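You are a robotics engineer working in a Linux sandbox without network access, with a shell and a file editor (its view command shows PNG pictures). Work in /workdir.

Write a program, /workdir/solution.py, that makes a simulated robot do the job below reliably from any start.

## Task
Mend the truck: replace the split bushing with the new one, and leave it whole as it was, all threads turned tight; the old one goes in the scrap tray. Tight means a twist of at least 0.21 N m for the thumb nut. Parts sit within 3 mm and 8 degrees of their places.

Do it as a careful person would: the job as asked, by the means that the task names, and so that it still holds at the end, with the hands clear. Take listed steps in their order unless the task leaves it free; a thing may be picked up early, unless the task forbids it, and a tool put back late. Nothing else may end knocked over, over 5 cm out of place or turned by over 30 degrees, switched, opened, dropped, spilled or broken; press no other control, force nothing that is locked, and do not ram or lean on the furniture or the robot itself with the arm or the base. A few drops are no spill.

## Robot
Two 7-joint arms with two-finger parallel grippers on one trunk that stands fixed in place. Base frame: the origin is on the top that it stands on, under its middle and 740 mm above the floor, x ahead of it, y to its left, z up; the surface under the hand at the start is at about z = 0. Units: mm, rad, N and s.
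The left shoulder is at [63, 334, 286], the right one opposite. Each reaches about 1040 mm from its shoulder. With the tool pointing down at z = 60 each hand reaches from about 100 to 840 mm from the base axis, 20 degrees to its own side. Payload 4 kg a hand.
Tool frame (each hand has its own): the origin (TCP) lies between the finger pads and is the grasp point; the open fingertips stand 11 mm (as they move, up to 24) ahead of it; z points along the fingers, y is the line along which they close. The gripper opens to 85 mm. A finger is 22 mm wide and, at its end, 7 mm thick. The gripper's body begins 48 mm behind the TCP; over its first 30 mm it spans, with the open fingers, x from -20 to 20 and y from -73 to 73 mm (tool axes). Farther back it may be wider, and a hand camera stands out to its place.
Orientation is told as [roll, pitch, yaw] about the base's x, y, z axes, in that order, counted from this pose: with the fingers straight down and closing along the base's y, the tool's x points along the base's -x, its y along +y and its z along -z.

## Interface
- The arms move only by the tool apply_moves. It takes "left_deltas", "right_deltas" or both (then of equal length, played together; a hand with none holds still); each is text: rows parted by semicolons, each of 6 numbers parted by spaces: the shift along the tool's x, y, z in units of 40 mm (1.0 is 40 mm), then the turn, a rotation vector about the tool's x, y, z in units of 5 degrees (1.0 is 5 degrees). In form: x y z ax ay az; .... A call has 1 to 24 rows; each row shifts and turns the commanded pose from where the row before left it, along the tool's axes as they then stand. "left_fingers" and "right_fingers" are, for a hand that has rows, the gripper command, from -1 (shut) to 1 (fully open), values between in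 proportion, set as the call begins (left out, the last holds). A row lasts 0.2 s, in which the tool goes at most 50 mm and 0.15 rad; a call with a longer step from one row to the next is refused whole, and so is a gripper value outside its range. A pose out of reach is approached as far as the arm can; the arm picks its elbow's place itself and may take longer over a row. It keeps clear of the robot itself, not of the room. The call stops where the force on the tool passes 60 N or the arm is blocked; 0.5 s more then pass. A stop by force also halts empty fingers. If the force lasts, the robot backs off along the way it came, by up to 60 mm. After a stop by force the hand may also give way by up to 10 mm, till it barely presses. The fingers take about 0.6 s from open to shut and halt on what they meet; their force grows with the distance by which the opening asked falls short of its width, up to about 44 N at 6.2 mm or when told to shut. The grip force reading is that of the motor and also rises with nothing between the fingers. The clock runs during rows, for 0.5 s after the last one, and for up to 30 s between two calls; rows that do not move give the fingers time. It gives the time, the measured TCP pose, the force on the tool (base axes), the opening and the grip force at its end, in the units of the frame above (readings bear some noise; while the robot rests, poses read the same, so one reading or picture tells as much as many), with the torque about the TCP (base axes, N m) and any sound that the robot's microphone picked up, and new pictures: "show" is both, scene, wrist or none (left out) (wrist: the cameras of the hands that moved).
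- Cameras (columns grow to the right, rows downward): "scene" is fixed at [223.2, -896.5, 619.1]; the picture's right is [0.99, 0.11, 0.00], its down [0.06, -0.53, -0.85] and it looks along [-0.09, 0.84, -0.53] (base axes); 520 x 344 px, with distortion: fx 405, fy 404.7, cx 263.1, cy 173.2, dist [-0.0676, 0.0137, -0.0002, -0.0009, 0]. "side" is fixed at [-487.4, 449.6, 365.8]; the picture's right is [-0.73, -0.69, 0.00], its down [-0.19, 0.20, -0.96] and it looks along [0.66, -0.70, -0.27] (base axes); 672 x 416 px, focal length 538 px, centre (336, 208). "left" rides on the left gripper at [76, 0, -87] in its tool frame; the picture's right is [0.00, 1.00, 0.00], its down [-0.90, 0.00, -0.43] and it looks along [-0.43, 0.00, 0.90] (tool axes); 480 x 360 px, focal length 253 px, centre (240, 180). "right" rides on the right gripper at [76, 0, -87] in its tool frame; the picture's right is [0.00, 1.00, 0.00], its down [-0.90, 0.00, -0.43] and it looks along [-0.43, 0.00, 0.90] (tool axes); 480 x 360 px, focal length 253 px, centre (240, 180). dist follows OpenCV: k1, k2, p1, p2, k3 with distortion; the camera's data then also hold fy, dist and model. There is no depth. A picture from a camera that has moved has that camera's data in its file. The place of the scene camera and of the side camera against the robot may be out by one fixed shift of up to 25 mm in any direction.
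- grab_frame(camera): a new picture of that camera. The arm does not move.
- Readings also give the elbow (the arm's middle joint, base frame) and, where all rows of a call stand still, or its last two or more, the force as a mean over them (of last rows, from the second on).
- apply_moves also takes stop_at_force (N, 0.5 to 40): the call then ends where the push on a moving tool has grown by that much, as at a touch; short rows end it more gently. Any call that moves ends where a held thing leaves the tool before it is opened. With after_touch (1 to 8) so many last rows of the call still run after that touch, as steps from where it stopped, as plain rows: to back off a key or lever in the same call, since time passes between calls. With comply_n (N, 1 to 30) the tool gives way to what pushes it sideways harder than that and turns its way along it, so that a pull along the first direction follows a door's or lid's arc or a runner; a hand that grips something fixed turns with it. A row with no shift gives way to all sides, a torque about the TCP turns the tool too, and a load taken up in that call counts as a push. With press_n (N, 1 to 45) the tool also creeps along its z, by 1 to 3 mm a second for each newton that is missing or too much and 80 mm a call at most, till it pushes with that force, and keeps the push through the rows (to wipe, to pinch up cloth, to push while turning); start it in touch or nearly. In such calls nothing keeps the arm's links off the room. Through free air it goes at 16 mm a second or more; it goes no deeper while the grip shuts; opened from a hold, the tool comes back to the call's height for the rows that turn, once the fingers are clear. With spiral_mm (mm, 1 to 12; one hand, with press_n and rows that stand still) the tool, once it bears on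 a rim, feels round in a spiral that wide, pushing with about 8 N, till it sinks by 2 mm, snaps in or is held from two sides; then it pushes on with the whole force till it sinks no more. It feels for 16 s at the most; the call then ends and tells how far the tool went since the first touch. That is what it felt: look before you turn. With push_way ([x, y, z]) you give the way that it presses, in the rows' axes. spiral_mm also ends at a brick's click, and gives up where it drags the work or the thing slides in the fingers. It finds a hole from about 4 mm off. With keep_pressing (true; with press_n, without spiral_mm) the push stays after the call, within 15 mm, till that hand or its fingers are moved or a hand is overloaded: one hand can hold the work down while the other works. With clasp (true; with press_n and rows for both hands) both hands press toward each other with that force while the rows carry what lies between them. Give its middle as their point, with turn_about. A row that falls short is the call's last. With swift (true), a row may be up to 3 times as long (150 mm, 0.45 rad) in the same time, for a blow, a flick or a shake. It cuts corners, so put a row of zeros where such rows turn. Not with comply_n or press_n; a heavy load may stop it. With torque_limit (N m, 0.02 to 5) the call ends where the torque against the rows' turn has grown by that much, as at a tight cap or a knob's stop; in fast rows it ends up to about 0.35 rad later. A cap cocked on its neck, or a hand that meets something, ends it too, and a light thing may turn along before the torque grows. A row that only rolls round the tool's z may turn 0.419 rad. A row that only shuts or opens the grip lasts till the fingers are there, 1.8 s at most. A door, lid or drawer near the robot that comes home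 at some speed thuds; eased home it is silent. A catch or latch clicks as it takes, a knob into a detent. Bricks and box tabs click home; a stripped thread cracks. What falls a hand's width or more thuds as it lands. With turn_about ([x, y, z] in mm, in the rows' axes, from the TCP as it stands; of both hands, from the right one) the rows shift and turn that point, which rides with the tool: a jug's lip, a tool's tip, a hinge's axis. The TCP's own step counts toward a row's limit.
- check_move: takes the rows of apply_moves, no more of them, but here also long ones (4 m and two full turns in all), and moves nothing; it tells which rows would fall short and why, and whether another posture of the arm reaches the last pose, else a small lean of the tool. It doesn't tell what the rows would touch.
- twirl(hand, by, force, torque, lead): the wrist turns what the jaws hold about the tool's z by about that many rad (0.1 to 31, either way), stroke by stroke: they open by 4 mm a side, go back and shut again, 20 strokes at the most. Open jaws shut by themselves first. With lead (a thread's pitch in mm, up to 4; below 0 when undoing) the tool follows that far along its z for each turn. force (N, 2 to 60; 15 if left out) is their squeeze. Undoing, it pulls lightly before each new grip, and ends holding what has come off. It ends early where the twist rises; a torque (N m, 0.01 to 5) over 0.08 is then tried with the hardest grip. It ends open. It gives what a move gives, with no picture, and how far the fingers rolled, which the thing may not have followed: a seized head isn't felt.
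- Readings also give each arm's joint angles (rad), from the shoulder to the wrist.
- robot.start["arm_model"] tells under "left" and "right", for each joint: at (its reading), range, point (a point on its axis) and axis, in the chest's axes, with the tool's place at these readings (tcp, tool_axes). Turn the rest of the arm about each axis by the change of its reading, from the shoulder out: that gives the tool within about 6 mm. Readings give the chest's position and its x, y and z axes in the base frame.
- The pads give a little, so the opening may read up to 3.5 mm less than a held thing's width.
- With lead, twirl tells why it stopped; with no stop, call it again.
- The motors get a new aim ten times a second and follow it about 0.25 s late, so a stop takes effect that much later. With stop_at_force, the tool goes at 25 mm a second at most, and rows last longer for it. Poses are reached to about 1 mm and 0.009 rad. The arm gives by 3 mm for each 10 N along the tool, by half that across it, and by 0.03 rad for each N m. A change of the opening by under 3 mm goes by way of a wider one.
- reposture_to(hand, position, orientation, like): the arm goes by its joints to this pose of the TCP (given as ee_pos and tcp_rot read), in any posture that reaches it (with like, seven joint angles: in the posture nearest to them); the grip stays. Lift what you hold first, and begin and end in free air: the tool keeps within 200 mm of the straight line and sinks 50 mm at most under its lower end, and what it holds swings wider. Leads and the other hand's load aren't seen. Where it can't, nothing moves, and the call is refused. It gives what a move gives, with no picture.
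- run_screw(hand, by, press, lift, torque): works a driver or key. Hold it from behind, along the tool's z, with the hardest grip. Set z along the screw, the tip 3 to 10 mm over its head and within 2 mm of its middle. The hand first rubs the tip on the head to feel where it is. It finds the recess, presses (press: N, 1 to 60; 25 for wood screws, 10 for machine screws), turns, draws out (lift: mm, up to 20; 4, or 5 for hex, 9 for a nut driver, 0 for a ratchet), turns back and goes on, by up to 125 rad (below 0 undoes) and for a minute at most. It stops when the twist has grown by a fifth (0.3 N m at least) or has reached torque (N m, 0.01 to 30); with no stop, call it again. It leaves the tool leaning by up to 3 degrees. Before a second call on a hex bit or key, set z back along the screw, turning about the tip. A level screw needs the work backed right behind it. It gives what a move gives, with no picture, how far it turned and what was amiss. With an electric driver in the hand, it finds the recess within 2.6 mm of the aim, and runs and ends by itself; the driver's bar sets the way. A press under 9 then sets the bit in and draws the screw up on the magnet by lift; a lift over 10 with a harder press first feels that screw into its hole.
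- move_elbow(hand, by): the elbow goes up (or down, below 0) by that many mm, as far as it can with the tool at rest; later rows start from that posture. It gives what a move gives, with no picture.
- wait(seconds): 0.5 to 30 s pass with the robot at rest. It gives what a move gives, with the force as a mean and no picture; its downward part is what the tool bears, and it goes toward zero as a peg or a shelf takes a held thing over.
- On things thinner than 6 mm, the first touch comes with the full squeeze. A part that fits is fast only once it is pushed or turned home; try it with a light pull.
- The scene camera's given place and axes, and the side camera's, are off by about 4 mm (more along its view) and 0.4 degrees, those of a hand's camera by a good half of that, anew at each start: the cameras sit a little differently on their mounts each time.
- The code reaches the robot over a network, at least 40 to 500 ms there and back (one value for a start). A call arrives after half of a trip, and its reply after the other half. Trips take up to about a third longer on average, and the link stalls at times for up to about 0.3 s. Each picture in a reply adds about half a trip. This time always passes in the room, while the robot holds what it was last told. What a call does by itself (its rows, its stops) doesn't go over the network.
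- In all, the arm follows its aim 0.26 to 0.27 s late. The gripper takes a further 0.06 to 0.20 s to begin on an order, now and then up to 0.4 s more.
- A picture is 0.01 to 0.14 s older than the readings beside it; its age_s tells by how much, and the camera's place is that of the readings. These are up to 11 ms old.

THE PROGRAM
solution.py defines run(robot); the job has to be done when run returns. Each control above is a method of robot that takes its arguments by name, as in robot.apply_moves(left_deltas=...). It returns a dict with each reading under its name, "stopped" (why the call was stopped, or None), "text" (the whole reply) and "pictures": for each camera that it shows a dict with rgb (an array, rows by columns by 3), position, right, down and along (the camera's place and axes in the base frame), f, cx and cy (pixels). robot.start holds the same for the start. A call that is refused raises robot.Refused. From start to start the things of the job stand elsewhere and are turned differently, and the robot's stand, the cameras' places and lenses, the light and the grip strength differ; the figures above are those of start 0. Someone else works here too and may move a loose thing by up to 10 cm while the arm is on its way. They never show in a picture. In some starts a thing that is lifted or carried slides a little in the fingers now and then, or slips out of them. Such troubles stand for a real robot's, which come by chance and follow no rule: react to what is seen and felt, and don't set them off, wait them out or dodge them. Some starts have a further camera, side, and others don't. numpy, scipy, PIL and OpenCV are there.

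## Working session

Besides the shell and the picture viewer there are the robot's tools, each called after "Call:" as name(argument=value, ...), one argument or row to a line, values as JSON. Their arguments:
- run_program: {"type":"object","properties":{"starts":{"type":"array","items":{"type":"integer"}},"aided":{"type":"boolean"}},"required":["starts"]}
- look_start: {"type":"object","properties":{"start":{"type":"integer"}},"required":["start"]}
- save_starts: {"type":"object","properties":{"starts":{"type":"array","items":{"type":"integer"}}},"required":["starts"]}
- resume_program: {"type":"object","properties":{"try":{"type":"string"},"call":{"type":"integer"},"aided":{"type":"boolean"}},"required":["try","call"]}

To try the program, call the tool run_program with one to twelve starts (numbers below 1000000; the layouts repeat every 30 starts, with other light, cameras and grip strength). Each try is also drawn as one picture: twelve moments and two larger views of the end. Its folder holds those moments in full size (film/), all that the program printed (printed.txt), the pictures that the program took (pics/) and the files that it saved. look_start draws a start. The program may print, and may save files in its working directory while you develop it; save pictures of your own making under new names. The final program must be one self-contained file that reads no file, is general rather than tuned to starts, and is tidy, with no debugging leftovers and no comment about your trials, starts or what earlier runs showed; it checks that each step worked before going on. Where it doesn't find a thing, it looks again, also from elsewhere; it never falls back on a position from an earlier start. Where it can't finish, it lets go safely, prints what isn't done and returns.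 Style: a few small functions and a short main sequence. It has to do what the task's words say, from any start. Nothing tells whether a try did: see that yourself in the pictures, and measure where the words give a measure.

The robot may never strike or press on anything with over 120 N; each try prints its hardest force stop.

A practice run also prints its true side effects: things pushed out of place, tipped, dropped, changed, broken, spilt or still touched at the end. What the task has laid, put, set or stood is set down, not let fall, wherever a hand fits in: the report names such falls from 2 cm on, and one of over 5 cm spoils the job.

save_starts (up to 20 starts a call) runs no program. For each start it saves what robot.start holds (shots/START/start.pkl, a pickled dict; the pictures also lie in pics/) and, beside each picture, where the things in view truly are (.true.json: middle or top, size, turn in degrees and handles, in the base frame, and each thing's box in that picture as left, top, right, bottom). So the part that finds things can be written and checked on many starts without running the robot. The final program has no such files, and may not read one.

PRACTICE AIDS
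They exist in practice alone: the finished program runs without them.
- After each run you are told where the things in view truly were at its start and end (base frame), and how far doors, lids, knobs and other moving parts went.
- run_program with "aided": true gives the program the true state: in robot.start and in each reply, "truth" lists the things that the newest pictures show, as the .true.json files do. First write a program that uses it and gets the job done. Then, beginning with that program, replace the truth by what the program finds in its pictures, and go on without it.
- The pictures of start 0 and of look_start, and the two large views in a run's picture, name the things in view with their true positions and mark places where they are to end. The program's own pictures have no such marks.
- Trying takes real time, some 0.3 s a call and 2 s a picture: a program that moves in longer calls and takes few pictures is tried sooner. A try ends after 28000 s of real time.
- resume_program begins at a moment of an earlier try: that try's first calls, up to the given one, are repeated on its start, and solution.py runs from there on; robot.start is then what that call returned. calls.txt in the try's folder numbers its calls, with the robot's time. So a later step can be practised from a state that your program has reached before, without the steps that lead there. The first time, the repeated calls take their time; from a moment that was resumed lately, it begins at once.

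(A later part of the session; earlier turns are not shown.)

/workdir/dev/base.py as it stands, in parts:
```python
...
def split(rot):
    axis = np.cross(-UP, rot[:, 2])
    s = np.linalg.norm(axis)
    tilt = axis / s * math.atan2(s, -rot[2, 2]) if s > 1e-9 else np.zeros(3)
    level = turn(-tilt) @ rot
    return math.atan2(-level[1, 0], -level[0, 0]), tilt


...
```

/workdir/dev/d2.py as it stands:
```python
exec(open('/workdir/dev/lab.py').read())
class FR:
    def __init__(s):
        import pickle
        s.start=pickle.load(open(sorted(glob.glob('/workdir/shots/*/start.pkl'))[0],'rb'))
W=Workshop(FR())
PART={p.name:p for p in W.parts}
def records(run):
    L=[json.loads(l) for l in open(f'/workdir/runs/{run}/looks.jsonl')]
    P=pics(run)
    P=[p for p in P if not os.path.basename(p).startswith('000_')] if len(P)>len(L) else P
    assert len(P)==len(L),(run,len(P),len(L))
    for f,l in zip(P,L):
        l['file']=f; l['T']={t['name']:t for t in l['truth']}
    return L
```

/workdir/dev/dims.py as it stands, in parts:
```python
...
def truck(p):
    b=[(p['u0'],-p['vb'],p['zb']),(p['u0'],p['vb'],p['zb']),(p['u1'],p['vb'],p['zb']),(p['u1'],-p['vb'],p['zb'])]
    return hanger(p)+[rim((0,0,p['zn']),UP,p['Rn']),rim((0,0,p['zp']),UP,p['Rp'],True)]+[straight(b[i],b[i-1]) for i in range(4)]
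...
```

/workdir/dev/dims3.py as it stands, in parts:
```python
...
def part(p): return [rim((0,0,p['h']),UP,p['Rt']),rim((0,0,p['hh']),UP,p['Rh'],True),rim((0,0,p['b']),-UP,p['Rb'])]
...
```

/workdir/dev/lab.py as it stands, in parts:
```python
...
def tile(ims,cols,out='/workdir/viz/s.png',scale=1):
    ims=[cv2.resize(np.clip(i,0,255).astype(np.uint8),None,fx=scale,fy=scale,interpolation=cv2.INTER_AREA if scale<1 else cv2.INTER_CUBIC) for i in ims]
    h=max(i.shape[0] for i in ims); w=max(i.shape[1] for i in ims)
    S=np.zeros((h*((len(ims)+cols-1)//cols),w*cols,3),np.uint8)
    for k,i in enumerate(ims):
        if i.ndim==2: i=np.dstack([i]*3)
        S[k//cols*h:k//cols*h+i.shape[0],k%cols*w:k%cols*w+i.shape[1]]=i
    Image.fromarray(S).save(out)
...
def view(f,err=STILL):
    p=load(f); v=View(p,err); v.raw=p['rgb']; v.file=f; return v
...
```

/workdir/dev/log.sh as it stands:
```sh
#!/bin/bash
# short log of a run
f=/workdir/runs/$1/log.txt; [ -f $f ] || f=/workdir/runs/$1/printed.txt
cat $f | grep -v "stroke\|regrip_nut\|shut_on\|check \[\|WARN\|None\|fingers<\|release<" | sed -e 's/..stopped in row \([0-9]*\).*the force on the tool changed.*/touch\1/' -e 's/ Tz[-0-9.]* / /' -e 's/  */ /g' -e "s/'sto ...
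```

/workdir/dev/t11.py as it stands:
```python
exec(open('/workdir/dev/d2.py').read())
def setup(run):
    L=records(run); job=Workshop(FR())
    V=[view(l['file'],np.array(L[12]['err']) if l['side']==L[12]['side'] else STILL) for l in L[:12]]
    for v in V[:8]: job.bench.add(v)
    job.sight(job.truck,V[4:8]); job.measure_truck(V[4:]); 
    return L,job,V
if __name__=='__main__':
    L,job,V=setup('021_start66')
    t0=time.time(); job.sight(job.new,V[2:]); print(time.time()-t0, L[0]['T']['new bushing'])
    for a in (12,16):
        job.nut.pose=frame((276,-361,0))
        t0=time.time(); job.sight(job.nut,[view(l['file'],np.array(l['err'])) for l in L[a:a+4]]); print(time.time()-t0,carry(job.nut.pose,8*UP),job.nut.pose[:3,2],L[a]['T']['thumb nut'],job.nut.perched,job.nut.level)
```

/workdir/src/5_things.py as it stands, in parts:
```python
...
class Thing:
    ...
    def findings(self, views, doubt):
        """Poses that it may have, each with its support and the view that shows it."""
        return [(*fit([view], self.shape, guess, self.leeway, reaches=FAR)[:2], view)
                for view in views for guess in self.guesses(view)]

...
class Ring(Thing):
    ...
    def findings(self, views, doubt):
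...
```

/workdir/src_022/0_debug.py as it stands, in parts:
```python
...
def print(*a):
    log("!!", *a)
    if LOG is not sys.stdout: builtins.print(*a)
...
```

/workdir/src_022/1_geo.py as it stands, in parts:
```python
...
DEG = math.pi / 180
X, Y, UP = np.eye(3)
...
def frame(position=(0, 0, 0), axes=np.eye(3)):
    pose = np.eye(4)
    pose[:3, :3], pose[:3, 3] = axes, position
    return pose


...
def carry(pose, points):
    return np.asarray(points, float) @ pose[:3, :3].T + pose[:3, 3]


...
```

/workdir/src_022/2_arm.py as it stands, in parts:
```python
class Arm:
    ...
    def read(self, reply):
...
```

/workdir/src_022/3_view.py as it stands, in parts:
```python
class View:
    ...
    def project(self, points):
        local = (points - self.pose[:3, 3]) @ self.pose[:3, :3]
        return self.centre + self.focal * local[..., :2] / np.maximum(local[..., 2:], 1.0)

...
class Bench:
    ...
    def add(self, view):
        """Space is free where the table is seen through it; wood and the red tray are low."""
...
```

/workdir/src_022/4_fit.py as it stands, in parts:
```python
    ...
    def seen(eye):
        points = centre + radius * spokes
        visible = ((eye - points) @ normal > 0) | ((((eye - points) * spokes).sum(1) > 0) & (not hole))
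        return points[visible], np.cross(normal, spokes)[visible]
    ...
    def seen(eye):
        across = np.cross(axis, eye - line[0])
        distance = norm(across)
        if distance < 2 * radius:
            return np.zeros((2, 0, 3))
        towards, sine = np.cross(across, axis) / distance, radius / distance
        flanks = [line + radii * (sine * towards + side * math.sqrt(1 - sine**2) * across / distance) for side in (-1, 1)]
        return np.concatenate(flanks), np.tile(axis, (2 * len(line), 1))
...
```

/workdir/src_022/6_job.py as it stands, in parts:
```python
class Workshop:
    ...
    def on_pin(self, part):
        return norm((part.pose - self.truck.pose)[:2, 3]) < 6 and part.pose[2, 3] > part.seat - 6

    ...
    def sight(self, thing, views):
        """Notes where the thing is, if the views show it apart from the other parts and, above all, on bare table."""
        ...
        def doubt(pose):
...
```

Call:
run_program(
  starts=[60,63,65,66,72,74,78,80],
  aided=true,
)

```text
start 60: the program ran to its end; ended at 801 s after 488 calls; force stops 0; side effects: none; picture: runs/024_start60/film.png
truly, at the start (base frame, mm): new bushing middle [31.0, -220.0, 8.0], turned 78.0 degrees; wheel hanger middle [164.0, -150.0, 67.0], turned -90.0 degrees; cone bushing middle [140.0, -150.0, 67.0], turned -90.0 degrees; thick washer middle [140.0, -150.0, 76.0], turned -90.0 degrees; thumb nut middle [140.0, -150.0, 87.0], turned -90.0 degrees; split bushing middle [140.0, -150.0, 48.0], turned -90.0 degrees; truck scrap top [120.0, 180.0, 4.0], turned -90.0 degrees; leaflet middle [478.0, -199.0, 133.0], turned -73.0 degrees; peg board middle [160.0, -500.0, 11.0], turned -90.0 degrees; sun stick middle [460.0, 190.0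, 9.0], turned -179.0 degrees
truly, at the end (base frame, mm): new bushing middle [31.0, -220.0, 8.0], turned 78.0 degrees; wheel hanger middle [165.0, -150.0, 66.0], turned -91.0 degrees; cone bushing middle [140.0, -150.0, 68.0], turned -89.0 degrees; thick washer middle [131.0, -65.0, 3.0], turned 176.0 degrees; thumb nut middle [261.0, 43.0, 8.0], turned -90.0 degrees; split bushing middle [140.0, -150.0, 48.0], turned -86.0 degrees; truck scrap top [120.0, 180.0, 4.0], turned -90.0 degrees; scrap tray middle [120.0, 180.0, 14.0], turned -90.0 degrees; leaflet middle [478.0, -199.0, 133.0], turned -73.0 degrees; peg board middle [160.0, -500.0, 11.0], turned -90.0 degrees
Trying again: the thumb nut has slipped out of the fingers.
Trying again: the left hand does not get to [117. -64.  67.].
Trying again: the thick washer has slipped out of the fingers.
Trying again: something is in the left hand's way.
Trying again: the left hand does not get to [135. -62.  54.].
Trying again: something is in the left hand's way.
Trying again: something is in the left hand's way.
Trying again: something is in the left hand's way.
Trying again: something is in the left hand's way.
Trying again: something beside the thick washer is in the fingers' way.
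Stopped: the thick washer could not be put in its place. Not done: take off the thick washer; take off the cone bushing; take off the wheel hanger; scrap the split bushing; mount the new bushing; mount the wheel hanger; mount the cone bushing; mount the thick washer; screw on the thumb nut; check the finished truck.

start 63: the program ran to its end; ended at 1540 s after 738 calls; force stops 0; side effects: none; picture: runs/024_start63/film.png
truly, at the start (base frame, mm): new bushing middle [422.0, -604.0, 18.0], turned 107.0 degrees; wheel hanger middle [293.0, -344.0, 67.0], turned -45.0 degrees; cone bushing middle [276.0, -361.0, 67.0], turned -45.0 degrees; thick washer middle [276.0, -361.0, 76.0], turned -45.0 degrees; thumb nut middle [276.0, -361.0, 87.0], turned -45.0 degrees; split bushing middle [276.0, -361.0, 48.0], turned -45.0 degrees; truck scrap top [28.0, -141.0, 4.0], turned -45.0 degrees; peg board middle [407.0, -597.0, 11.0], turned -44.0 degrees; leaflet middle [453.0, -138.0, 133.0], turned -59.0 degrees
truly, at the end (base frame, mm): new bushing middle [422.0, -604.0, 18.0], turned 107.0 degrees; wheel hanger middle [293.0, -343.0, 66.0], turned -44.0 degrees; cone bushing middle [276.0, -361.0, 68.0], turned -44.0 degrees; thick washer middle [276.0, -360.0, 77.0], turned -44.0 degrees; thumb nut middle [198.0, -84.0, 14.0], turned 26.0 degrees; split bushing middle [276.0, -361.0, 48.0], turned -45.0 degrees; truck scrap top [28.0, -141.0, 4.0], turned -45.0 degrees; peg board middle [407.0, -597.0, 11.0], turned -44.0 degrees; sun stick middle [262.0, 106.0, 9.0], turned -134.0 degrees
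Trying again: the thumb nut has slipped out of the fingers.
Trying again: the thumb nut does not stay where it was seen.
Trying again: the thumb nut does not stay where it was seen.
Trying again: the thumb nut does not stay where it was seen.
Trying again: the thumb nut does not stay where it was seen.
Trying again: no hand gets at the thumb nut.
Trying again: the thumb nut does not stay where it was seen.
Trying again: no hand gets at the thumb nut.
Stopped: the thumb nut could not be put in its place. Not done: take off the thumb nut; take off the thick washer; take off the cone bushing; take off the wheel hanger; scrap the split bushing; mount the new bushing; mount the wheel hanger; mount the cone bushing; mount the thick washer; screw on the thumb nut; check the finished truck.

start 65: the program ran to its end; ended at 569 s after 317 calls; force stops 0; side effects: truck nut on the floor; picture: runs/024_start65/film.png
truly, at the start (base frame, mm): new bushing middle [398.0, -257.0, 8.0], turned 34.0 degrees; wheel hanger middle [293.0, -344.0, 67.0], turned -45.0 degrees; cone bushing middle [276.0, -361.0, 67.0], turned -45.0 degrees; thick washer middle [276.0, -361.0, 76.0], turned -45.0 degrees; thumb nut middle [276.0, -361.0, 87.0], turned -45.0 degrees; split bushing middle [276.0, -361.0, 48.0], turned -45.0 degrees; truck scrap top [28.0, -141.0, 4.0], turned -45.0 degrees; leaflet middle [523.0, -157.0, 133.0], turned -39.0 degrees; peg board middle [537.0, -594.0, 11.0], turned -45.0 degrees; sun stick middle [262.0, 106.0, 9.0], turned -134.0 degrees
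truly, at the end (base frame, mm): new bushing middle [398.0, -257.0, 8.0], turned 34.0 degrees; wheel hanger middle [293.0, -343.0, 66.0], turned -44.0 degrees; cone bushing middle [276.0, -361.0, 68.0], turned -44.0 degrees; thick washer middle [276.0, -361.0, 77.0], turned -44.0 degrees; thumb nut middle [564.0, -566.0, -726.0], turned -67.0 degrees; split bushing middle [276.0, -361.0, 48.0], turned -45.0 degrees; truck scrap top [28.0, -141.0, 4.0], turned -45.0 degrees; sun stick middle [262.0, 106.0, 9.0], turned -134.0 degrees; peg board middle [537.0, -594.0, 11.0], turned -45.0 degrees; leaflet middle [523.0, -157.0, 133.0], turned -39.0 degrees
Trying again: the thumb nut has slipped out of the fingers.
Trying again: no hand gets at the thumb nut.
Trying again: no hand gets at the thumb nut.
Trying again: no hand gets at the thumb nut.
Trying again: no hand gets at the thumb nut.
Trying again: no hand gets at the thumb nut.
Trying again: no hand gets at the thumb nut.
Trying again: no hand gets at the thumb nut.
Stopped: the thumb nut could not be put in its place. Not done: take off the thumb nut; take off the thick washer; take off the cone bushing; take off the wheel hanger; scrap the split bushing; mount the new bushing; mount the wheel hanger; mount the cone bushing; mount the thick washer; screw on the thumb nut; check the finished truck.

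start 66: the program ran to its end; ended at 752 s after 404 calls; force stops 0; side effects: none; picture: runs/024_start66/film.png
truly, at the start (base frame, mm): new bushing middle [412.0, -555.0, 8.0], turned 170.0 degrees; wheel hanger middle [293.0, -344.0, 67.0], turned -45.0 degrees; cone bushing middle [276.0, -361.0, 67.0], turned -45.0 degrees; thick washer middle [276.0, -361.0, 76.0], turned -45.0 degrees; thumb nut middle [276.0, -361.0, 87.0], turned -45.0 degrees; split bushing middle [276.0, -361.0, 48.0], turned -45.0 degrees; truck scrap top [28.0, -141.0, 4.0], turned -45.0 degrees; leaflet middle [538.0, -54.0, 133.0], turned -46.0 degrees; peg board middle [537.0, -594.0, 11.0], turned -45.0 degrees; sun stick middle [262.0, 106.0, 9.0], turned -134.0 degrees
truly, at the end (base frame, mm): new bushing middle [412.0, -555.0, 8.0], turned 170.0 degrees; wheel hanger middle [293.0, -343.0, 66.0], turned -44.0 degrees; cone bushing middle [276.0, -361.0, 67.0], turned -45.0 degrees; thick washer middle [276.0, -361.0, 77.0], turned -45.0 degrees; thumb nut middle [338.0, -388.0, 21.0], turned 46.0 degrees; split bushing middle [276.0, -360.0, 48.0], turned -45.0 degrees; truck scrap top [28.0, -141.0, 4.0], turned -45.0 degrees; sun stick middle [262.0, 106.0, 9.0], turned -134.0 degrees; peg board middle [537.0, -594.0, 11.0], turned -45.0 degrees; leaflet middle [538.0, -54.0, 133.0], turned -46.0 degrees
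Trying again: the thumb nut has slipped out of the fingers.
Trying again: something is in the right hand's way.
Trying again: something is in the right hand's way.
Trying again: something is in the right hand's way.
Trying again: something is in the right hand's way.
Trying again: something is in the right hand's way.
Trying again: no hand gets at the thumb nut.
Trying again: no hand gets at the thumb nut.
Stopped: the thumb nut could not be put in its place. Not done: take off the thumb nut; take off the thick washer; take off the cone bushing; take off the wheel hanger; scrap the split bushing; mount the new bushing; mount the wheel hanger; mount the cone bushing; mount the thick washer; screw on the thumb nut; check the finished truck.

start 72: the program ran to its end; ended at 1014 s after 488 calls; force stops 0; side effects: none; picture: runs/024_start72/film.png
truly, at the start (base frame, mm): new bushing middle [390.0, -525.0, 8.0], turned 167.0 degrees; wheel hanger middle [328.0, -379.0, 67.0], turned -45.0 degrees; cone bushing middle [311.0, -396.0, 67.0], turned -45.0 degrees; thick washer middle [311.0, -396.0, 76.0], turned -45.0 degrees; thumb nut middle [311.0, -396.0, 87.0], turned -45.0 degrees; split bushing middle [311.0, -396.0, 48.0], turned -45.0 degrees; truck scrap top [64.0, -177.0, 4.0], turned -45.0 degrees; leaflet middle [524.0, -280.0, 133.0], turned -42.0 degrees; sun stick middle [297.0, 71.0, 9.0], turned -134.0 degrees
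truly, at the end (base frame, mm): new bushing middle [390.0, -525.0, 8.0], turned 167.0 degrees; wheel hanger middle [329.0, -378.0, 66.0], turned -45.0 degrees; cone bushing middle [311.0, -396.0, 68.0], turned -47.0 degrees; thick washer middle [311.0, -396.0, 77.0], turned -46.0 degrees; thumb nut middle [301.0, -474.0, 14.0], turned -59.0 degrees; split bushing middle [311.0, -396.0, 48.0], turned -45.0 degrees; truck scrap top [64.0, -177.0, 4.0], turned -45.0 degrees; sun stick middle [297.0, 71.0, 9.0], turned -134.0 degrees; leaflet middle [524.0, -280.0, 133.0], turned -42.0 degrees
Trying again: the thumb nut has slipped out of the fingers.
Trying again: the fingers have missed the thumb nut.
Trying again: the thumb nut has slipped out of the fingers.
Trying again: the fingers do not get down to the thumb nut.
Trying again: no hand gets at the thumb nut.
Trying again: the fingers have missed the thumb nut.
Trying again: something is in the right hand's way.
Trying again: no hand gets at the thumb nut.
Stopped: the thumb nut could not be put in its place. Not done: take off the thumb nut; take off the thick washer; take off the cone bushing; take off the wheel hanger; scrap the split bushing; mount the new bushing; mount the wheel hanger; mount the cone bushing; mount the thick washer; screw on the thumb nut; check the finished truck.

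start 74: the program ran to its end; ended at 1055 s after 413 calls; force stops 0; side effects: none; picture: runs/024_start74/film.png
truly, at the start (base frame, mm): new bushing middle [501.0, -612.0, 18.0], turned -57.0 degrees; wheel hanger middle [363.0, -414.0, 67.0], turned -45.0 degrees; cone bushing middle [346.0, -431.0, 67.0], turned -45.0 degrees; thick washer middle [346.0, -431.0, 76.0], turned -45.0 degrees; thumb nut middle [346.0, -431.0, 87.0], turned -45.0 degrees; split bushing middle [346.0, -431.0, 48.0], turned -45.0 degrees; truck scrap top [99.0, -212.0, 4.0], turned -45.0 degrees; leaflet middle [559.0, -229.0, 133.0], turned -53.0 degrees; sun stick middle [332.0, 35.0, 9.0], turned -134.0 degrees; peg board middle [460.0, -643.0, 11.0], turned -29.0 degrees; scrap tray middle [99.0, -212.0, 14.0], turned -45.0 degrees
truly, at the end (base frame, mm): new bushing middle [501.0, -612.0, 18.0], turned -57.0 degrees; wheel hanger middle [364.0, -414.0, 66.0], turned -44.0 degrees; cone bushing middle [346.0, -431.0, 68.0], turned -44.0 degrees; thick washer middle [347.0, -431.0, 76.0], turned -44.0 degrees; thumb nut middle [492.0, -327.0, 8.0], turned 115.0 degrees; split bushing middle [347.0, -431.0, 48.0], turned -45.0 degrees; truck scrap top [99.0, -212.0, 4.0], turned -45.0 degrees; leaflet middle [559.0, -229.0, 133.0], turned -53.0 degrees; sun stick middle [332.0, 35.0, 9.0], turned -134.0 degrees; peg board middle [460.0, -643.0, 11.0], turned -29.0 degrees
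Trying again: the thumb nut has slipped out of the fingers.
Trying again: something beside the thumb nut is in the fingers' way.
Trying again: something beside the thumb nut is in the fingers' way.
Trying again: the thumb nut does not stay where it was seen.
Trying again: something beside the thumb nut is in the fingers' way.
Trying again: the thumb nut does not stay where it was seen.
Trying again: something beside the thumb nut is in the fingers' way.
Trying again: the thumb nut does not stay where it was seen.
Stopped: the thumb nut could not be put in its place. Not done: take off the thumb nut; take off the thick washer; take off the cone bushing; take off the wheel hanger; scrap the split bushing; mount the new bushing; mount the wheel hanger; mount the cone bushing; mount the thick washer; screw on the thumb nut; check the finished truck.

start 78: the program ran to its end; ended at 1692 s after 875 calls; force stops 0; side effects: none; picture: runs/024_start78/film.png
truly, at the start (base frame, mm): new bushing middle [434.0, -452.0, 8.0], turned -147.0 degrees; wheel hanger middle [293.0, -344.0, 67.0], turned -45.0 degrees; cone bushing middle [276.0, -361.0, 67.0], turned -45.0 degrees; thick washer middle [276.0, -361.0, 76.0], turned -45.0 degrees; thumb nut middle [276.0, -361.0, 87.0], turned -45.0 degrees; split bushing middle [276.0, -361.0, 48.0], turned -45.0 degrees; truck scrap top [28.0, -141.0, 4.0], turned -45.0 degrees; leaflet middle [464.0, -140.0, 133.0], turned -36.0 degrees; peg board middle [537.0, -594.0, 11.0], turned -45.0 degrees
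truly, at the end (base frame, mm): new bushing middle [434.0, -452.0, 8.0], turned -147.0 degrees; wheel hanger middle [293.0, -343.0, 66.0], turned -45.0 degrees; cone bushing middle [276.0, -360.0, 67.0], turned -44.0 degrees; thick washer middle [276.0, -361.0, 76.0], turned -45.0 degrees; thumb nut middle [219.0, -330.0, 14.0], turned -142.0 degrees; split bushing middle [276.0, -361.0, 48.0], turned -45.0 degrees; truck scrap top [28.0, -141.0, 4.0], turned -45.0 degrees; leaflet middle [464.0, -140.0, 133.0], turned -36.0 degrees; sun stick middle [262.0, 106.0, 9.0], turned -134.0 degrees; scrap tray middle [28.0, -141.0, 14.0], turned -45.0 degrees
Trying again: the thumb nut has slipped out of the fingers.
Trying again: the thumb nut does not stay where it was seen.
Trying again: no hand gets at the thumb nut.
Trying again: the thumb nut does not stay where it was seen.
Trying again: the thumb nut does not stay where it was seen.
Trying again: the thumb nut does not stay where it was seen.
Trying again: the thumb nut does not stay where it was seen.
Trying again: the thumb nut does not stay where it was seen.
Stopped: the thumb nut could not be put in its place. Not done: take off the thumb nut; take off the thick washer; take off the cone bushing; take off the wheel hanger; scrap the split bushing; mount the new bushing; mount the wheel hanger; mount the cone bushing; mount the thick washer; screw on the thumb nut; check the finished truck.

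start 80: the program ran to its end; ended at 227 s after 151 calls; force stops 0; side effects: none; picture: runs/024_start80/film.png
truly, at the start (base frame, mm): new bushing middle [263.0, -175.0, 8.0], turned -157.0 degrees; wheel hanger middle [164.0, -150.0, 67.0], turned -90.0 degrees; cone bushing middle [140.0, -150.0, 67.0], turned -90.0 degrees; thick washer middle [140.0, -150.0, 76.0], turned -90.0 degrees; thumb nut middle [140.0, -150.0, 87.0], turned -90.0 degrees; truck scrap top [120.0, 180.0, 4.0], turned -90.0 degrees; leaflet middle [445.0, -265.0, 133.0], turned -90.0 degrees; sun stick middle [460.0, 190.0, 9.0], turned -179.0 degrees
truly, at the end (base frame, mm): new bushing middle [263.0, -175.0, 8.0], turned -157.0 degrees; wheel hanger middle [165.0, -150.0, 66.0], turned -89.0 degrees; cone bushing middle [140.0, -150.0, 67.0], turned -89.0 degrees; thick washer middle [140.0, -150.0, 76.0], turned -89.0 degrees; thumb nut middle [3.0, -286.0, 8.0], turned -28.0 degrees; split bushing middle [140.0, -150.0, 48.0], turned -90.0 degrees; truck scrap top [120.0, 180.0, 4.0], turned -90.0 degrees; leaflet middle [445.0, -265.0, 133.0], turned -90.0 degrees; sun stick middle [460.0, 190.0, 9.0], turned -179.0 degrees
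Trying again: the thumb nut has slipped out of the fingers.
Trying again: no hand gets at the thumb nut.
Trying again: no hand gets at the thumb nut.
Trying again: no hand gets at the thumb nut.
Trying again: no hand gets at the thumb nut.
Trying again: no hand gets at the thumb nut.
Trying again: no hand gets at the thumb nut.
Trying again: no hand gets at the thumb nut.
Stopped: the thumb nut could not be put in its place. Not done: take off the thumb nut; take off the thick washer; take off the cone bushing; take off the wheel hanger; scrap the split bushing; mount the new bushing; mount the wheel hanger; mount the cone bushing; mount the thick washer; screw on the thumb nut; check the finished truck.
```

```bash
cd /workdir && for s in 60 63 65 66 72 74 78 80; do echo "## $s"; grep -h "DROP\|JUDGE" runs/024_start$s/log.txt | uniq | head -7 | cut -c1-150; done; dev/log.sh 024_start63 | grep -v "orbit" | awk '/DROP/{p=1} p' | grep -v "travel<hover" | head -40 | cut -c1-170
```

```text
## 60
   DROP thumb nut [ 145. -131.  141.]
   JUDGE ok  thumb nut [-23.  86.   8.] tilt 0 | seen True [-1.  0.  2.] 0
   JUDGE ok  thumb nut [-23.  86.   8.] tilt 0 | seen True [-1.  0. -0.] 0
   DROP thick washer [ 140. -121.  160.]
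   JUDGE ok  thick washer [-9. 84.  3.] tilt 180 | seen True [0. 1. 1.] 0
   JUDGE ok  thick washer [-9. 84.  3.] tilt 180 | seen True [-0.  0. -0.] 0
   JUDGE ok  thick washer [-9. 84.  3.] tilt 180 | seen True [-1.  0. -1.] 0
## 63
   DROP thumb nut [ 271. -365.  156.]
   JUDGE ok  thumb nut [-75. -62.   8.] tilt 180 | seen True [-0.  0. -0.] 180
   JUDGE ok  thumb nut [142. 250.  14.] tilt 90 | seen True [-0.  0. -0.] 90
   JUDGE ok  thumb nut [142. 250.  14.] tilt 90 | seen True [-1.  0. -0.] 90
   JUDGE ok  thumb nut [142. 250.  14.] tilt 90 | seen True [-0.  0. -0.] 90
   JUDGE ok  thumb nut [142. 250.  14.] tilt 90 | seen True [-1.  0. -0.] 90
   JUDGE ok  thumb nut [142. 250.  14.] tilt 90 | seen True [-0.  0.  0.] 90
## 65
   DROP thumb nut [ 262. -361.  115.]
   JUDGE BAD thumb nut [  60. -348. -726.] tilt 90 | seen True [-290.  205.  807.] 171
   JUDGE BAD thumb nut [  60. -348. -726.] tilt 90 | seen True [ 15. -96. 738.] 90
   JUDGE BAD thumb nut [  60. -348. -726.] tilt 90 | seen False [-0. -0. -0.] 93
   JUDGE BAD thumb nut [  60. -348. -726.] tilt 90 | seen True [ 50.   5. 739.] 90
   JUDGE BAD thumb nut [  60. -348. -726.] tilt 90 | seen True [ 47.   8. 738.] 90
   JUDGE BAD thumb nut [  60. -348. -726.] tilt 90 | seen False [ 1.  1. -0.] 90
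## 66
   DROP thumb nut [ 282. -365.  114.]
   JUDGE BAD thumb nut [ 26. -68.  22.] tilt 94 | seen True [-46.  37.  -9.] 94
   JUDGE BAD thumb nut [ 25. -65.  21.] tilt 90 | seen False [ 3. -1.  1.] 93
   JUDGE BAD thumb nut [ 25. -63.  21.] tilt 90 | seen True [-62.  25.  62.] 168
   JUDGE BAD thumb nut [ 24. -63.  21.] tilt 90 | seen False [ 2. -0.  1.] 89
   JUDGE BAD thumb nut [ 24. -63.  21.] tilt 90 | seen False [ 3.  1. -1.] 88
   JUDGE BAD thumb nut [ 24. -63.  21.] tilt 90 | seen True [-24. -18.  -4.] 90
## 72
   DROP thumb nut [ 324. -373.  179.]
   JUDGE ok  thumb nut [ 16. 165.   8.] tilt 0 | seen True [ 1. -1.  1.] 0
   JUDGE ok  thumb nut [-171.  -94.    8.] tilt 0 | seen True [1. 0. 2.] 0
   JUDGE BAD thumb nut [-63. -47.  14.] tilt 90 | seen True [4. 3. 2.] 0
   JUDGE ok  thumb nut [-63. -47.  14.] tilt 90 | seen True [2. 1. 0.] 90
   JUDGE BAD thumb nut [-63. -47.  14.] tilt 90 | seen True [ 6.  3. -2.] 0
   JUDGE ok  thumb nut [-63. -47.  14.] tilt 90 | seen True [ 2.  0. -0.] 90
## 74
   DROP thumb nut [ 365. -415.  191.]
   JUDGE ok  thumb nut [177. -28.   8.] tilt 180 | seen True [ 1. -0. -2.] 180
   JUDGE BAD thumb nut [177. -28.   8.] tilt 180 | seen True [ 0.  0. -1.] 0
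   JUDGE ok  thumb nut [177. -28.   8.] tilt 180 | seen True [0. 0. 0.] 180
   JUDGE BAD thumb nut [177. -28.   8.] tilt 180 | seen True [ 0.  0. -1.] 0
## 78
   DROP thumb nut [ 265. -347.  120.]
   JUDGE ok  thumb nut [-19.  62.  14.] tilt 90 | seen True [ 1. -0. -0.] 90
   JUDGE ok  thumb nut [-19.  62.  14.] tilt 90 | seen True [ 1. -0.  0.] 90
   JUDGE ok  thumb nut [-19.  62.  14.] tilt 90 | seen True [ 1. -0. -0.] 90
   JUDGE ok  thumb nut [-19.  62.  14.] tilt 90 | seen True [1. 0. 0.] 90
## 80
   DROP thumb nut [ 172. -172.  140.]
   JUDGE ok  thumb nut [-137. -137.    8.] tilt 0 | seen True [-1.  0. -2.] 0
   JUDGE BAD thumb nut [-137. -137.    8.] tilt 0 | seen False [-1.  0. -2.] 0
   JUDGE BAD thumb nut [-137. -137.    8.] tilt 0 | seen False [0. 0. 0.] 0
 DROP thumb nut [ 271. -365. 156.]
!! Trying again: the thumb nut has slipped out of the fingers.
 look new[422, -604, 18]y107t0 hanger[293, -343, 66]y-44t3 cone[276, -361, 68]y-44t3 washer[276, -360, 77]y-44t3 nut[266, -458, 8]y-128t180 split[276, -361, 48]y-45t2
 look new[422, -604, 18]y107t0 hanger[293, -343, 66]y-44t3 cone[276, -361, 68]y-44t3 washer[276, -360, 77]y-44t3 nut[266, -458, 8]y-128t180 split[276, -361, 48]y-45t2
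 look new[422, -604, 18]y107t0 hanger[293, -343, 66]y-44t3 cone[276, -361, 68]y-44t3 washer[276, -360, 77]y-44t3 nut[266, -458, 8]y-128t180 split[276, -361, 48]y-45t2
 look new[422, -604, 18]y107t0 hanger[293, -343, 66]y-44t3 cone[276, -361, 68]y-44t3 washer[276, -360, 77]y-44t3 nut[266, -458, 8]y-128t180 split[276, -361, 48]y-45t2
 look new[422, -604, 18]y107t0 hanger[293, -343, 66]y-44t3 cone[276, -361, 68]y-44t3 washer[276, -360, 77]y-44t3 nut[266, -458, 8]y-128t180 split[276, -361, 48]y-45t2
 look new[422, -604, 18]y107t0 hanger[293, -343, 66]y-44t3 cone[276, -361, 68]y-44t3 washer[276, -360, 77]y-44t3 nut[266, -458, 8]y-128t180 split[276, -361, 48]y-45t2
 look new[422, -604, 18]y107t0 hanger[293, -343, 66]y-44t3 cone[276, -361, 68]y-44t3 washer[276, -360, 77]y-44t3 nut[266, -458, 8]y-128t180 split[276, -361, 48]y-45t2
 look new[422, -604, 18]y107t0 hanger[293, -343, 66]y-44t3 cone[276, -361, 68]y-44t3 washer[276, -360, 77]y-44t3 nut[266, -458, 8]y-128t180 split[276, -361, 48]y-45t2
 find thumb nut in 4: [0.88, 0.81, 0.78, 0.73, 0.64, 0.64] [ 265.7 -457.5 15.7] [180. 0. 180.]
 JUDGE ok thumb nut [-75. -62. 8.] tilt 180 | seen True [-0. 0. -0.] 180
 chosen, cost 32, clash 0 0 top 330 legs 3 way 0
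 look new[422, -604, 18]y107t0 hanger[293, -343, 66]y-44t3 cone[276, -361, 68]y-44t3 washer[276, -360, 77]y-44t3 nut[266, -458, 8]y-128t180 split[276, -361, 48]y-45t2
 find thumb nut in 1: [0.8, 0.75, 0.75, 0.48] [ 265.6 -458.2 15.4] [180. 0. 180.]
 284.1 sound<pick r 3 [ 267.4 -461.2 60.9] e[ 0.1 -0.1 0.3] y120.0 t8.0 F[-0.1 -0.2 -0.2] w41.4 
 287.4 slide<sound r 13 [ 268.5 -460.8 23.6] e[1.2 0.4 8.9] y120.1 t8.0 F[ 0.2 -0.9 0.7] w41.4 touch12
 288.9 slide<sound r 4 [ 268.3 -460.6 23.6] e[-0.3 0.5 8.9] y120.1 t8.0 F[ 0.9 -0.1 0.2] w41.4 touch2
 level -0.6 -> 4.9
 290.7 pick<take r 5 [ 268.2 -463.8 37. ] e[-0.5 -0. -1.1] y120.1 t8.0 F[0.2 0.7 0.7] w41.4 
 292.1 pick<take r 2 [ 268.1 -463.7 37. ] e[-0.6 0.1 -1.1] y120.1 t8.0 F[-0.5 -0.8 0.6] w41.4 
 293.5 pick<take r 2 [ 268. -463.7 38. ] e[-0.7 0.1 -0.1] y120.1 t8.0 F[ 0.1 -0.5 0.4] w41.4 
 295.0 pick<take r 3 [ 268.5 -463.9 31.6] e[-0.2 -0.1 -0.5] y120.1 t8.0 F[-0.1 0.2 0.5] w41.4 
 298.8 slide<pick r 7 [ 268.8 -463.2 56.7] e[ 0.4 0.5 -0.3] y120.1 t8.0 F[ 0.3 0.2 -0.9] w28.7 H[-3. 0.7 24.4]t180 
 chosen, cost 70, clash 0 3 top 180 legs 3 way 0
 302.3 travel<park r 4 [ 269.2 -465.8 179.5] e[ 0.7 -2.2 -0.5] y120.1 t8.0 F[-0.5 -0.2 0.3] w28.7 H[-3.3 -0.1 24.2]t180 
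 308.1 travel<park r 24 [208.9 -92.9 180.7] e[0.9 1. 0.7] y-60.5 t59.9 F[0.4 0.1 0. ] w28.7 H[-2.9 -0.2 24.3]t112 
 310.0 travel<park r 0 [208.9 -93.7 180. ] e[ 0.6 -0.1 -0.2] y-60.0 t59.8 F[ 0.3 -0.6 -0.9] w28.7 H[-3.2 -0.1 24.3]t112 
 311.7 travel<park r 4 [206.6 -95.1 59.6] e[-1.4 -1.2 -0.4] y-60.1 t60.1 F[ 1.2 -0.7 -0.4] w28.7 H[-2.9 0.2 24.3]t112 
 313.1 set_down<park r 2 [207.9 -94.3 51.5] e[-0.1 -0.4 -0.1] y-60.1 t60.1 F[ 0.6 0.6 -0.4] w28.7 H[-2.6 0. 24.5]t112 
 315.6 slide<set_down r 11 [209. -93.3 31.6] e[ 0.8 0.5 18. ] y-60.0 t60.1 F[-0.2 0.4 1.1] w28.7 H[-2.7 -0. 24.6]t111 touch7
 316.9 slide<set_down r 6 [208.5 -93.5 31.6] e[-0.4 -0.3 18. ] y-60.1 t60.1 F[-0.6 0.7 0.6] w28.7 H[-2.7 0.5 24.5]t111 touch2
 look new[422, -604, 18]y107t0 hanger[293, -343, 66]y-44t3 cone[276, -361, 68]y-44t3 washer[276, -360, 77]y-44t3 nut[198, -84, 14]y26t90 split[276, -361, 48]y-45t2
 find thumb nut in 1: [0.52] [204.5 -86. 24. ] [-179.1 68.5 -59.9]
 look new[422, -604, 18]y107t0 hanger[293, -343, 66]y-44t3 cone[276, -361, 68]y-44t3 washer[276, -360, 77]y-44t3 nut[198, -84, 14]y26t90 split[276, -361, 48]y-45t2
 look new[422, -604, 18]y107t0 hanger[293, -343, 66]y-44t3 cone[276, -361, 68]y-44t3 washer[276, -360, 77]y-44t3 nut[198, -84, 14]y26t90 split[276, -361, 48]y-45t2
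 look new[422, -604, 18]y107t0 hanger[293, -343, 66]y-44t3 cone[276, -361, 68]y-44t3 washer[276, -360, 77]y-44t3 nut[198, -84, 14]y26t90 split[276, -361, 48]y-45t2
 find thumb nut in 3: [0.87, 0.83, 0.71, 0.66, 0.65, 0.65] [201. -90.9 13.9] [-115.9 90. 0. ]
 chosen, cost 34, clash 0 0 top 260 legs 3 way 0
 look new[422, -604, 18]y107t0 hanger[293, -343, 66]y-44t3 cone[276, -361, 68]y-44t3 washer[276, -360, 77]y-44t3 nut[198, -84, 14]y26t90 split[276, -361, 48]y-45t2
```

```bash
cd /workdir && cat > dev/t13.py <<'E'
exec(open('/workdir/dev/t11.py').read().split("if __name__")[0])
log=lambda *a:None
def groups(L,start=12):
    g=[]
    for l in L[start:]:
        if l['caller']=='orbit' and (not g or (len(g)<4 and norm(np.array(l['pose'])[:3,3]-np.array(g[0]['pose'])[:3,3])<8)): g.append(l)
        else:
            if len(g)>1: yield g
            g=[l] if l['caller']=='orbit' else []
    if len(g)>1: yield g
def evaluate(run,name,maxn=6):
    L,job,V=setup(run); part={p.name:p for p in job.parts}[name]; seen=set()
    for g in groups(L):
        T={}
        for l in g: T.update(l['T'])
        if name not in T: continue
        t=T[name]; P=np.array(g[0]['pose'])[:3,3]
        if norm(np.array(t['centre'][:2])-job.truck.pose[:2,3])<5 : continue
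        key=(tuple(np.round(np.array(t['centre'])/10)),round(P[2]/100),norm(P[:2]-t['centre'][:2])>40)
        if key in seen or len(seen)>=maxn: continue
        seen.add(key)
        for p in job.parts:
            if p.name in T and p is not part and p is not job.hanger and not job.on_pin(p) or p is job.new and p.name in T: p.pose=frame(np.array(T[p.name]['centre'])-p.height/2*UP)
        part.pose=frame((P[0],P[1],0)); R=[]
        old=part.spot
        def spot(views,doubt):
            R.extend((s-doubt(p),p) for p,s,v in part.findings(views,doubt))
        part.spot=spot; t0=time.time()
        job.sight(part,[view(l['file'],np.array(l['err'])) for l in g]); del part.spot
        def kind(p):
            d=norm(carry(p,part.height/2*UP)-t['centre']); tl=math.acos(np.clip(p[2,2],-1,1))/DEG
            e=min(abs(tl-t['tilt']),abs(180-tl-t['tilt']) if not part.sided else 999)
            return 'T' if d<5 and e<15 else 'o' if d<14 else 'F'
        best={k:max([(s,round(math.acos(np.clip(p[2,2],-1,1))/DEG)) for s,p in R if kind(p)==k],default=(0,0)) for k in 'ToF'}
        builtins.print(run,name,carry(inv(job.truck.pose),t['centre']).round(),'t',t['tilt'],'n',len(g),'z',P[2].round(),'off',norm(P[:2]-t['centre'][:2]).round(),' '.join(f"{k}:{v[0]:.2f}/{v[1]}" for k,v in best.items()),'' if best['T'][0]>max(best['o'][0],best['F'][0],part.least_support) else '  <<<',f'{time.time()-t0:.0f}s',flush=True)
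if __name__=='__main__':
    for a in sys.argv[1:]:
        run,name=a.split(':'); evaluate(run,{p.split()[-1 if 'bush' not in p else 0]:p for p in PART}[name])
E
(python dev/t13.py 024_start60:nut 024_start60:washer 024_start63:nut 024_start65:nut 024_start66:nut > /tmp/a.txt 2>&1 &  python dev/t13.py 024_start72:nut 024_start74:nut 024_start78:nut 024_start80:nut 021_start66:nut > /tmp/b.txt 2>&1; wait); cat /tmp/a.txt /tmp/b.txt | sed 's/024_start//'
```

```text
Traceback (most recent call last):
  File "/workdir/dev/t13.py", line 38, in <module>
    run,name=a.split(':'); evaluate(run,{p.split()[-1 if 'bush' not in p else 0]:p for p in PART}[name])
                           ~~~~~~~~^^^^^^^^^^^^^^^^^^^^^^^^^^^^^^^^^^^^^^^^^^^^^^^^^^^^^^^^^^^^^^^^^^^^^
  File "/workdir/dev/t13.py", line 23, in evaluate
    if p.name in T and p is not part and p is not job.hanger and not job.on_pin(p) or p is job.new and p.name in T: p.pose=frame(np.array(T[p.name]['centre'])-p.height/2*UP)
                                                                     ~~~~~~~~~~^^^
  File "src", line 837, in on_pin
TypeError: unsupported operand type(s) for -: 'NoneType' and 'float'
Traceback (most recent call last):
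  File "/workdir/dev/t13.py", line 38, in <module>
    run,name=a.split(':'); evaluate(run,{p.split()[-1 if 'bush' not in p else 0]:p for p in PART}[name])
                           ~~~~~~~~^^^^^^^^^^^^^^^^^^^^^^^^^^^^^^^^^^^^^^^^^^^^^^^^^^^^^^^^^^^^^^^^^^^^^
  File "/workdir/dev/t13.py", line 23, in evaluate
    if p.name in T and p is not part and p is not job.hanger and not job.on_pin(p) or p is job.new and p.name in T: p.pose=frame(np.array(T[p.name]['centre'])-p.height/2*UP)
                                                                     ~~~~~~~~~~^^^
  File "src", line 837, in on_pin
TypeError: unsupported operand type(s) for -: 'NoneType' and 'float'
```

```bash
cd /workdir && python - <<'E'
s=open('dev/t13.py').read()
s=s.replace("if p.name in T and p is not part and p is not job.hanger and not job.on_pin(p) or p is job.new and p.name in T: p.pose","if p.name in T and p is not part and p is not job.hanger: p.pose")
open('dev/t13.py','w').write(s)
E
cat > dev/ev.sh <<'E'
cd /workdir; export OMP_NUM_THREADS=1 OPENBLAS_NUM_THREADS=1
(python dev/t13.py 024_start60:nut 024_start60:washer 024_start63:nut 024_start65:nut 024_start66:nut > /tmp/a.txt 2>&1 &  python dev/t13.py 024_start72:nut 024_start74:nut 024_start78:nut 024_start80:nut 021_start66:nut > /tmp/b.txt 2>&1; wait); cat /tmp/a.txt /tmp/b.txt | sed -e 's/024_start//' -e 's/  */ /g'
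E
bash dev/ev.sh
```

```text
60 thumb nut [-23. 86. 8.] t 0 n 4 z 330.0 off 73.0 T:0.94/0 o:0.71/180 F:0.58/171 10s
60 thumb nut [-23. 86. 8.] t 0 n 3 z 171.0 off 2.0 T:0.84/0 o:0.61/180 F:0.46/90 5s
60 thumb nut [-23. 86. 8.] t 0 n 4 z 331.0 off 1.0 T:0.87/0 o:0.73/180 F:0.60/0 9s
60 thumb nut [121. 193. 8.] t 0 n 4 z 329.0 off 205.0 T:0.85/0 o:0.81/20 F:0.63/174 9s
60 thumb nut [121. 193. 8.] t 0 n 4 z 171.0 off 169.0 T:0.84/0 o:0.54/180 F:0.56/99 7s
60 thick washer [-9. 84. 3.] t 180 n 4 z 329.0 off 58.0 T:0.85/0 o:0.00/0 F:0.64/0 4s
60 thick washer [-9. 84. 3.] t 180 n 4 z 171.0 off 0.0 T:0.71/0 o:0.00/0 F:0.49/0 3s
60 thick washer [-9. 84. 3.] t 180 n 4 z 331.0 off 1.0 T:0.84/0 o:0.00/0 F:0.69/0 3s
63 thumb nut [-75. -62. 8.] t 180 n 4 z 171.0 off 94.0 T:0.88/180 o:0.78/0 F:0.53/15 7s
63 thumb nut [-75. -62. 8.] t 180 n 4 z 330.0 off 91.0 T:0.89/180 o:0.93/0 F:0.00/0 <<< 10s
63 thumb nut [142. 250. 14.] t 90 n 3 z 171.0 off 7.0 T:0.87/90 o:0.65/90 F:0.43/90 7s
63 thumb nut [142. 250. 14.] t 90 n 4 z 330.0 off 8.0 T:0.94/90 o:0.77/0 F:0.00/0 12s
65 thumb nut [ 60. -348. -726.] t 90 n 4 z 169.0 off 366.0 T:0.00/0 o:0.00/0 F:0.57/180 <<< 7s
65 thumb nut [ 60. -348. -726.] t 90 n 4 z 330.0 off 363.0 T:0.00/0 o:0.00/0 F:0.55/90 <<< 8s
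65 thumb nut [ 60. -348. -726.] t 90 n 4 z 170.0 off 7.0 T:0.00/0 o:0.00/0 F:0.47/0 <<< 6s
65 thumb nut [ 60. -348. -726.] t 90 n 4 z 331.0 off 6.0 T:0.00/0 o:0.00/0 F:0.60/90 <<< 8s
66 thumb nut [ 26. -68. 22.] t 94 n 4 z 169.0 off 67.0 T:0.00/0 o:0.00/0 F:0.49/174 <<< 8s
66 thumb nut [ 26. -68. 22.] t 94 n 4 z 330.0 off 65.0 T:0.00/0 o:0.00/0 F:0.65/94 <<< 8s
66 thumb nut [ 25. -65. 21.] t 90 n 4 z 170.0 off 4.0 T:0.00/0 o:0.00/0 F:0.48/73 <<< 7s
66 thumb nut [ 25. -65. 21.] t 90 n 4 z 326.0 off 4.0 T:0.00/0 o:0.00/0 F:0.55/90 <<< 9s
72 thumb nut [ 17. 165. 8.] t 0 n 4 z 330.0 off 158.0 T:0.89/0 o:0.71/113 F:0.54/90 11s
72 thumb nut [-171. -94. 8.] t 0 n 4 z 330.0 off 84.0 T:0.95/0 o:0.73/180 F:0.63/169 7s
72 thumb nut [-63. -47. 14.] t 90 n 4 z 329.0 off 117.0 T:0.00/0 o:0.72/0 F:0.58/0 <<< 6s
72 thumb nut [-63. -47. 14.] t 90 n 4 z 170.0 off 7.0 T:0.00/0 o:0.00/0 F:0.58/180 <<< 7s
72 thumb nut [-63. -47. 14.] t 90 n 4 z 169.0 off 81.0 T:0.88/90 o:0.75/90 F:0.55/13 8s
72 thumb nut [-63. -47. 14.] t 90 n 4 z 332.0 off 5.0 T:0.00/0 o:0.76/0 F:0.69/90 <<< 8s
74 thumb nut [177. -28. 8.] t 180 n 4 z 329.0 off 155.0 T:0.85/180 o:0.82/0 F:0.71/180 9s
74 thumb nut [177. -28. 8.] t 180 n 4 z 329.0 off 1.0 T:0.83/180 o:0.85/0 F:0.00/0 <<< 11s
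78 thumb nut [-19. 62. 14.] t 90 n 4 z 170.0 off 48.0 T:0.86/90 o:0.54/90 F:0.41/82 7s
78 thumb nut [-19. 62. 14.] t 90 n 4 z 329.0 off 48.0 T:0.87/88 o:0.56/90 F:0.73/4 8s
80 thumb nut [-137. -137. 8.] t 0 n 4 z 331.0 off 203.0 T:0.72/0 o:0.57/180 F:0.56/102 10s
021_start66 thumb nut [25. 10. 85.] t 163 n 4 z 170.0 off 25.0 T:0.57/163 o:0.56/0 F:0.49/90 <<< 8s
021_start66 thumb nut [25. 10. 85.] t 163 n 4 z 330.0 off 27.0 T:0.62/164 o:0.71/0 F:0.54/180 <<< 8s
```

```bash
cd /workdir && cat > dev/t14.py <<'E'
exec(open('/workdir/dev/t13.py').read().split("if __name__")[0])
ims=[]
for run,c,zz,off in (('024_start72',(301,-474,14),170,20),('024_start66',(338,-388,21),170,20)):
    L,job,V=setup(run)
    for g in groups(L):
        P=np.array(g[0]['pose'])[:3,3]; t=g[0]['T'].get('thumb nut') or g[1]['T'].get('thumb nut')
        if t and norm(np.array(t['centre'])-c)<6 and abs(P[2]-zz)<20 and norm(P[:2]-c[:2])<off and len(g)==4:
            vs=[view(l['file'],np.array(l['err'])) for l in g]
            for m in (0,1):
              for v in vs:
                q=v.project(np.array(t['centre'],float)).astype(int); b=np.s_[max(q[1]-55,0):q[1]+55,max(q[0]-55,0):q[0]+55]
                ims.append(v.raw[b]*1.5 if m==0 else v.black[b]*255.)
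            break
tile(ims,8,scale=1.4)
E
python dev/t14.py
```

```text
Traceback (most recent call last):
  File "/workdir/dev/t14.py", line 1, in <module>
    exec(open('/workdir/dev/t13.py').read().split("if __name__")[0])
    ~~~~^^^^^^^^^^^^^^^^^^^^^^^^^^^^^^^^^^^^^^^^^^^^^^^^^^^^^^^^^^^^
  File "<string>", line 1
    exec(open('/workdir/dev/t11.py').read().split("
                                                  ^
SyntaxError: unterminated string literal (detected at line 1)
```

View /workdir/viz/s.png

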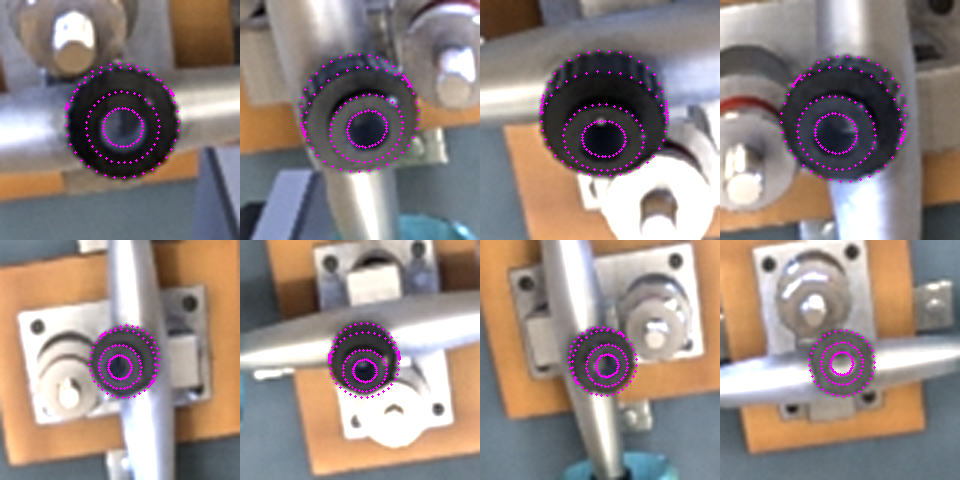

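```bash
cd /workdir && sed -i '1s/.*/exec(open("\/workdir\/dev\/t13.py").read().rsplit("\\nif __name__",1)[0])/' dev/t14.py && python dev/t14.py
```

```text
(no output)
```

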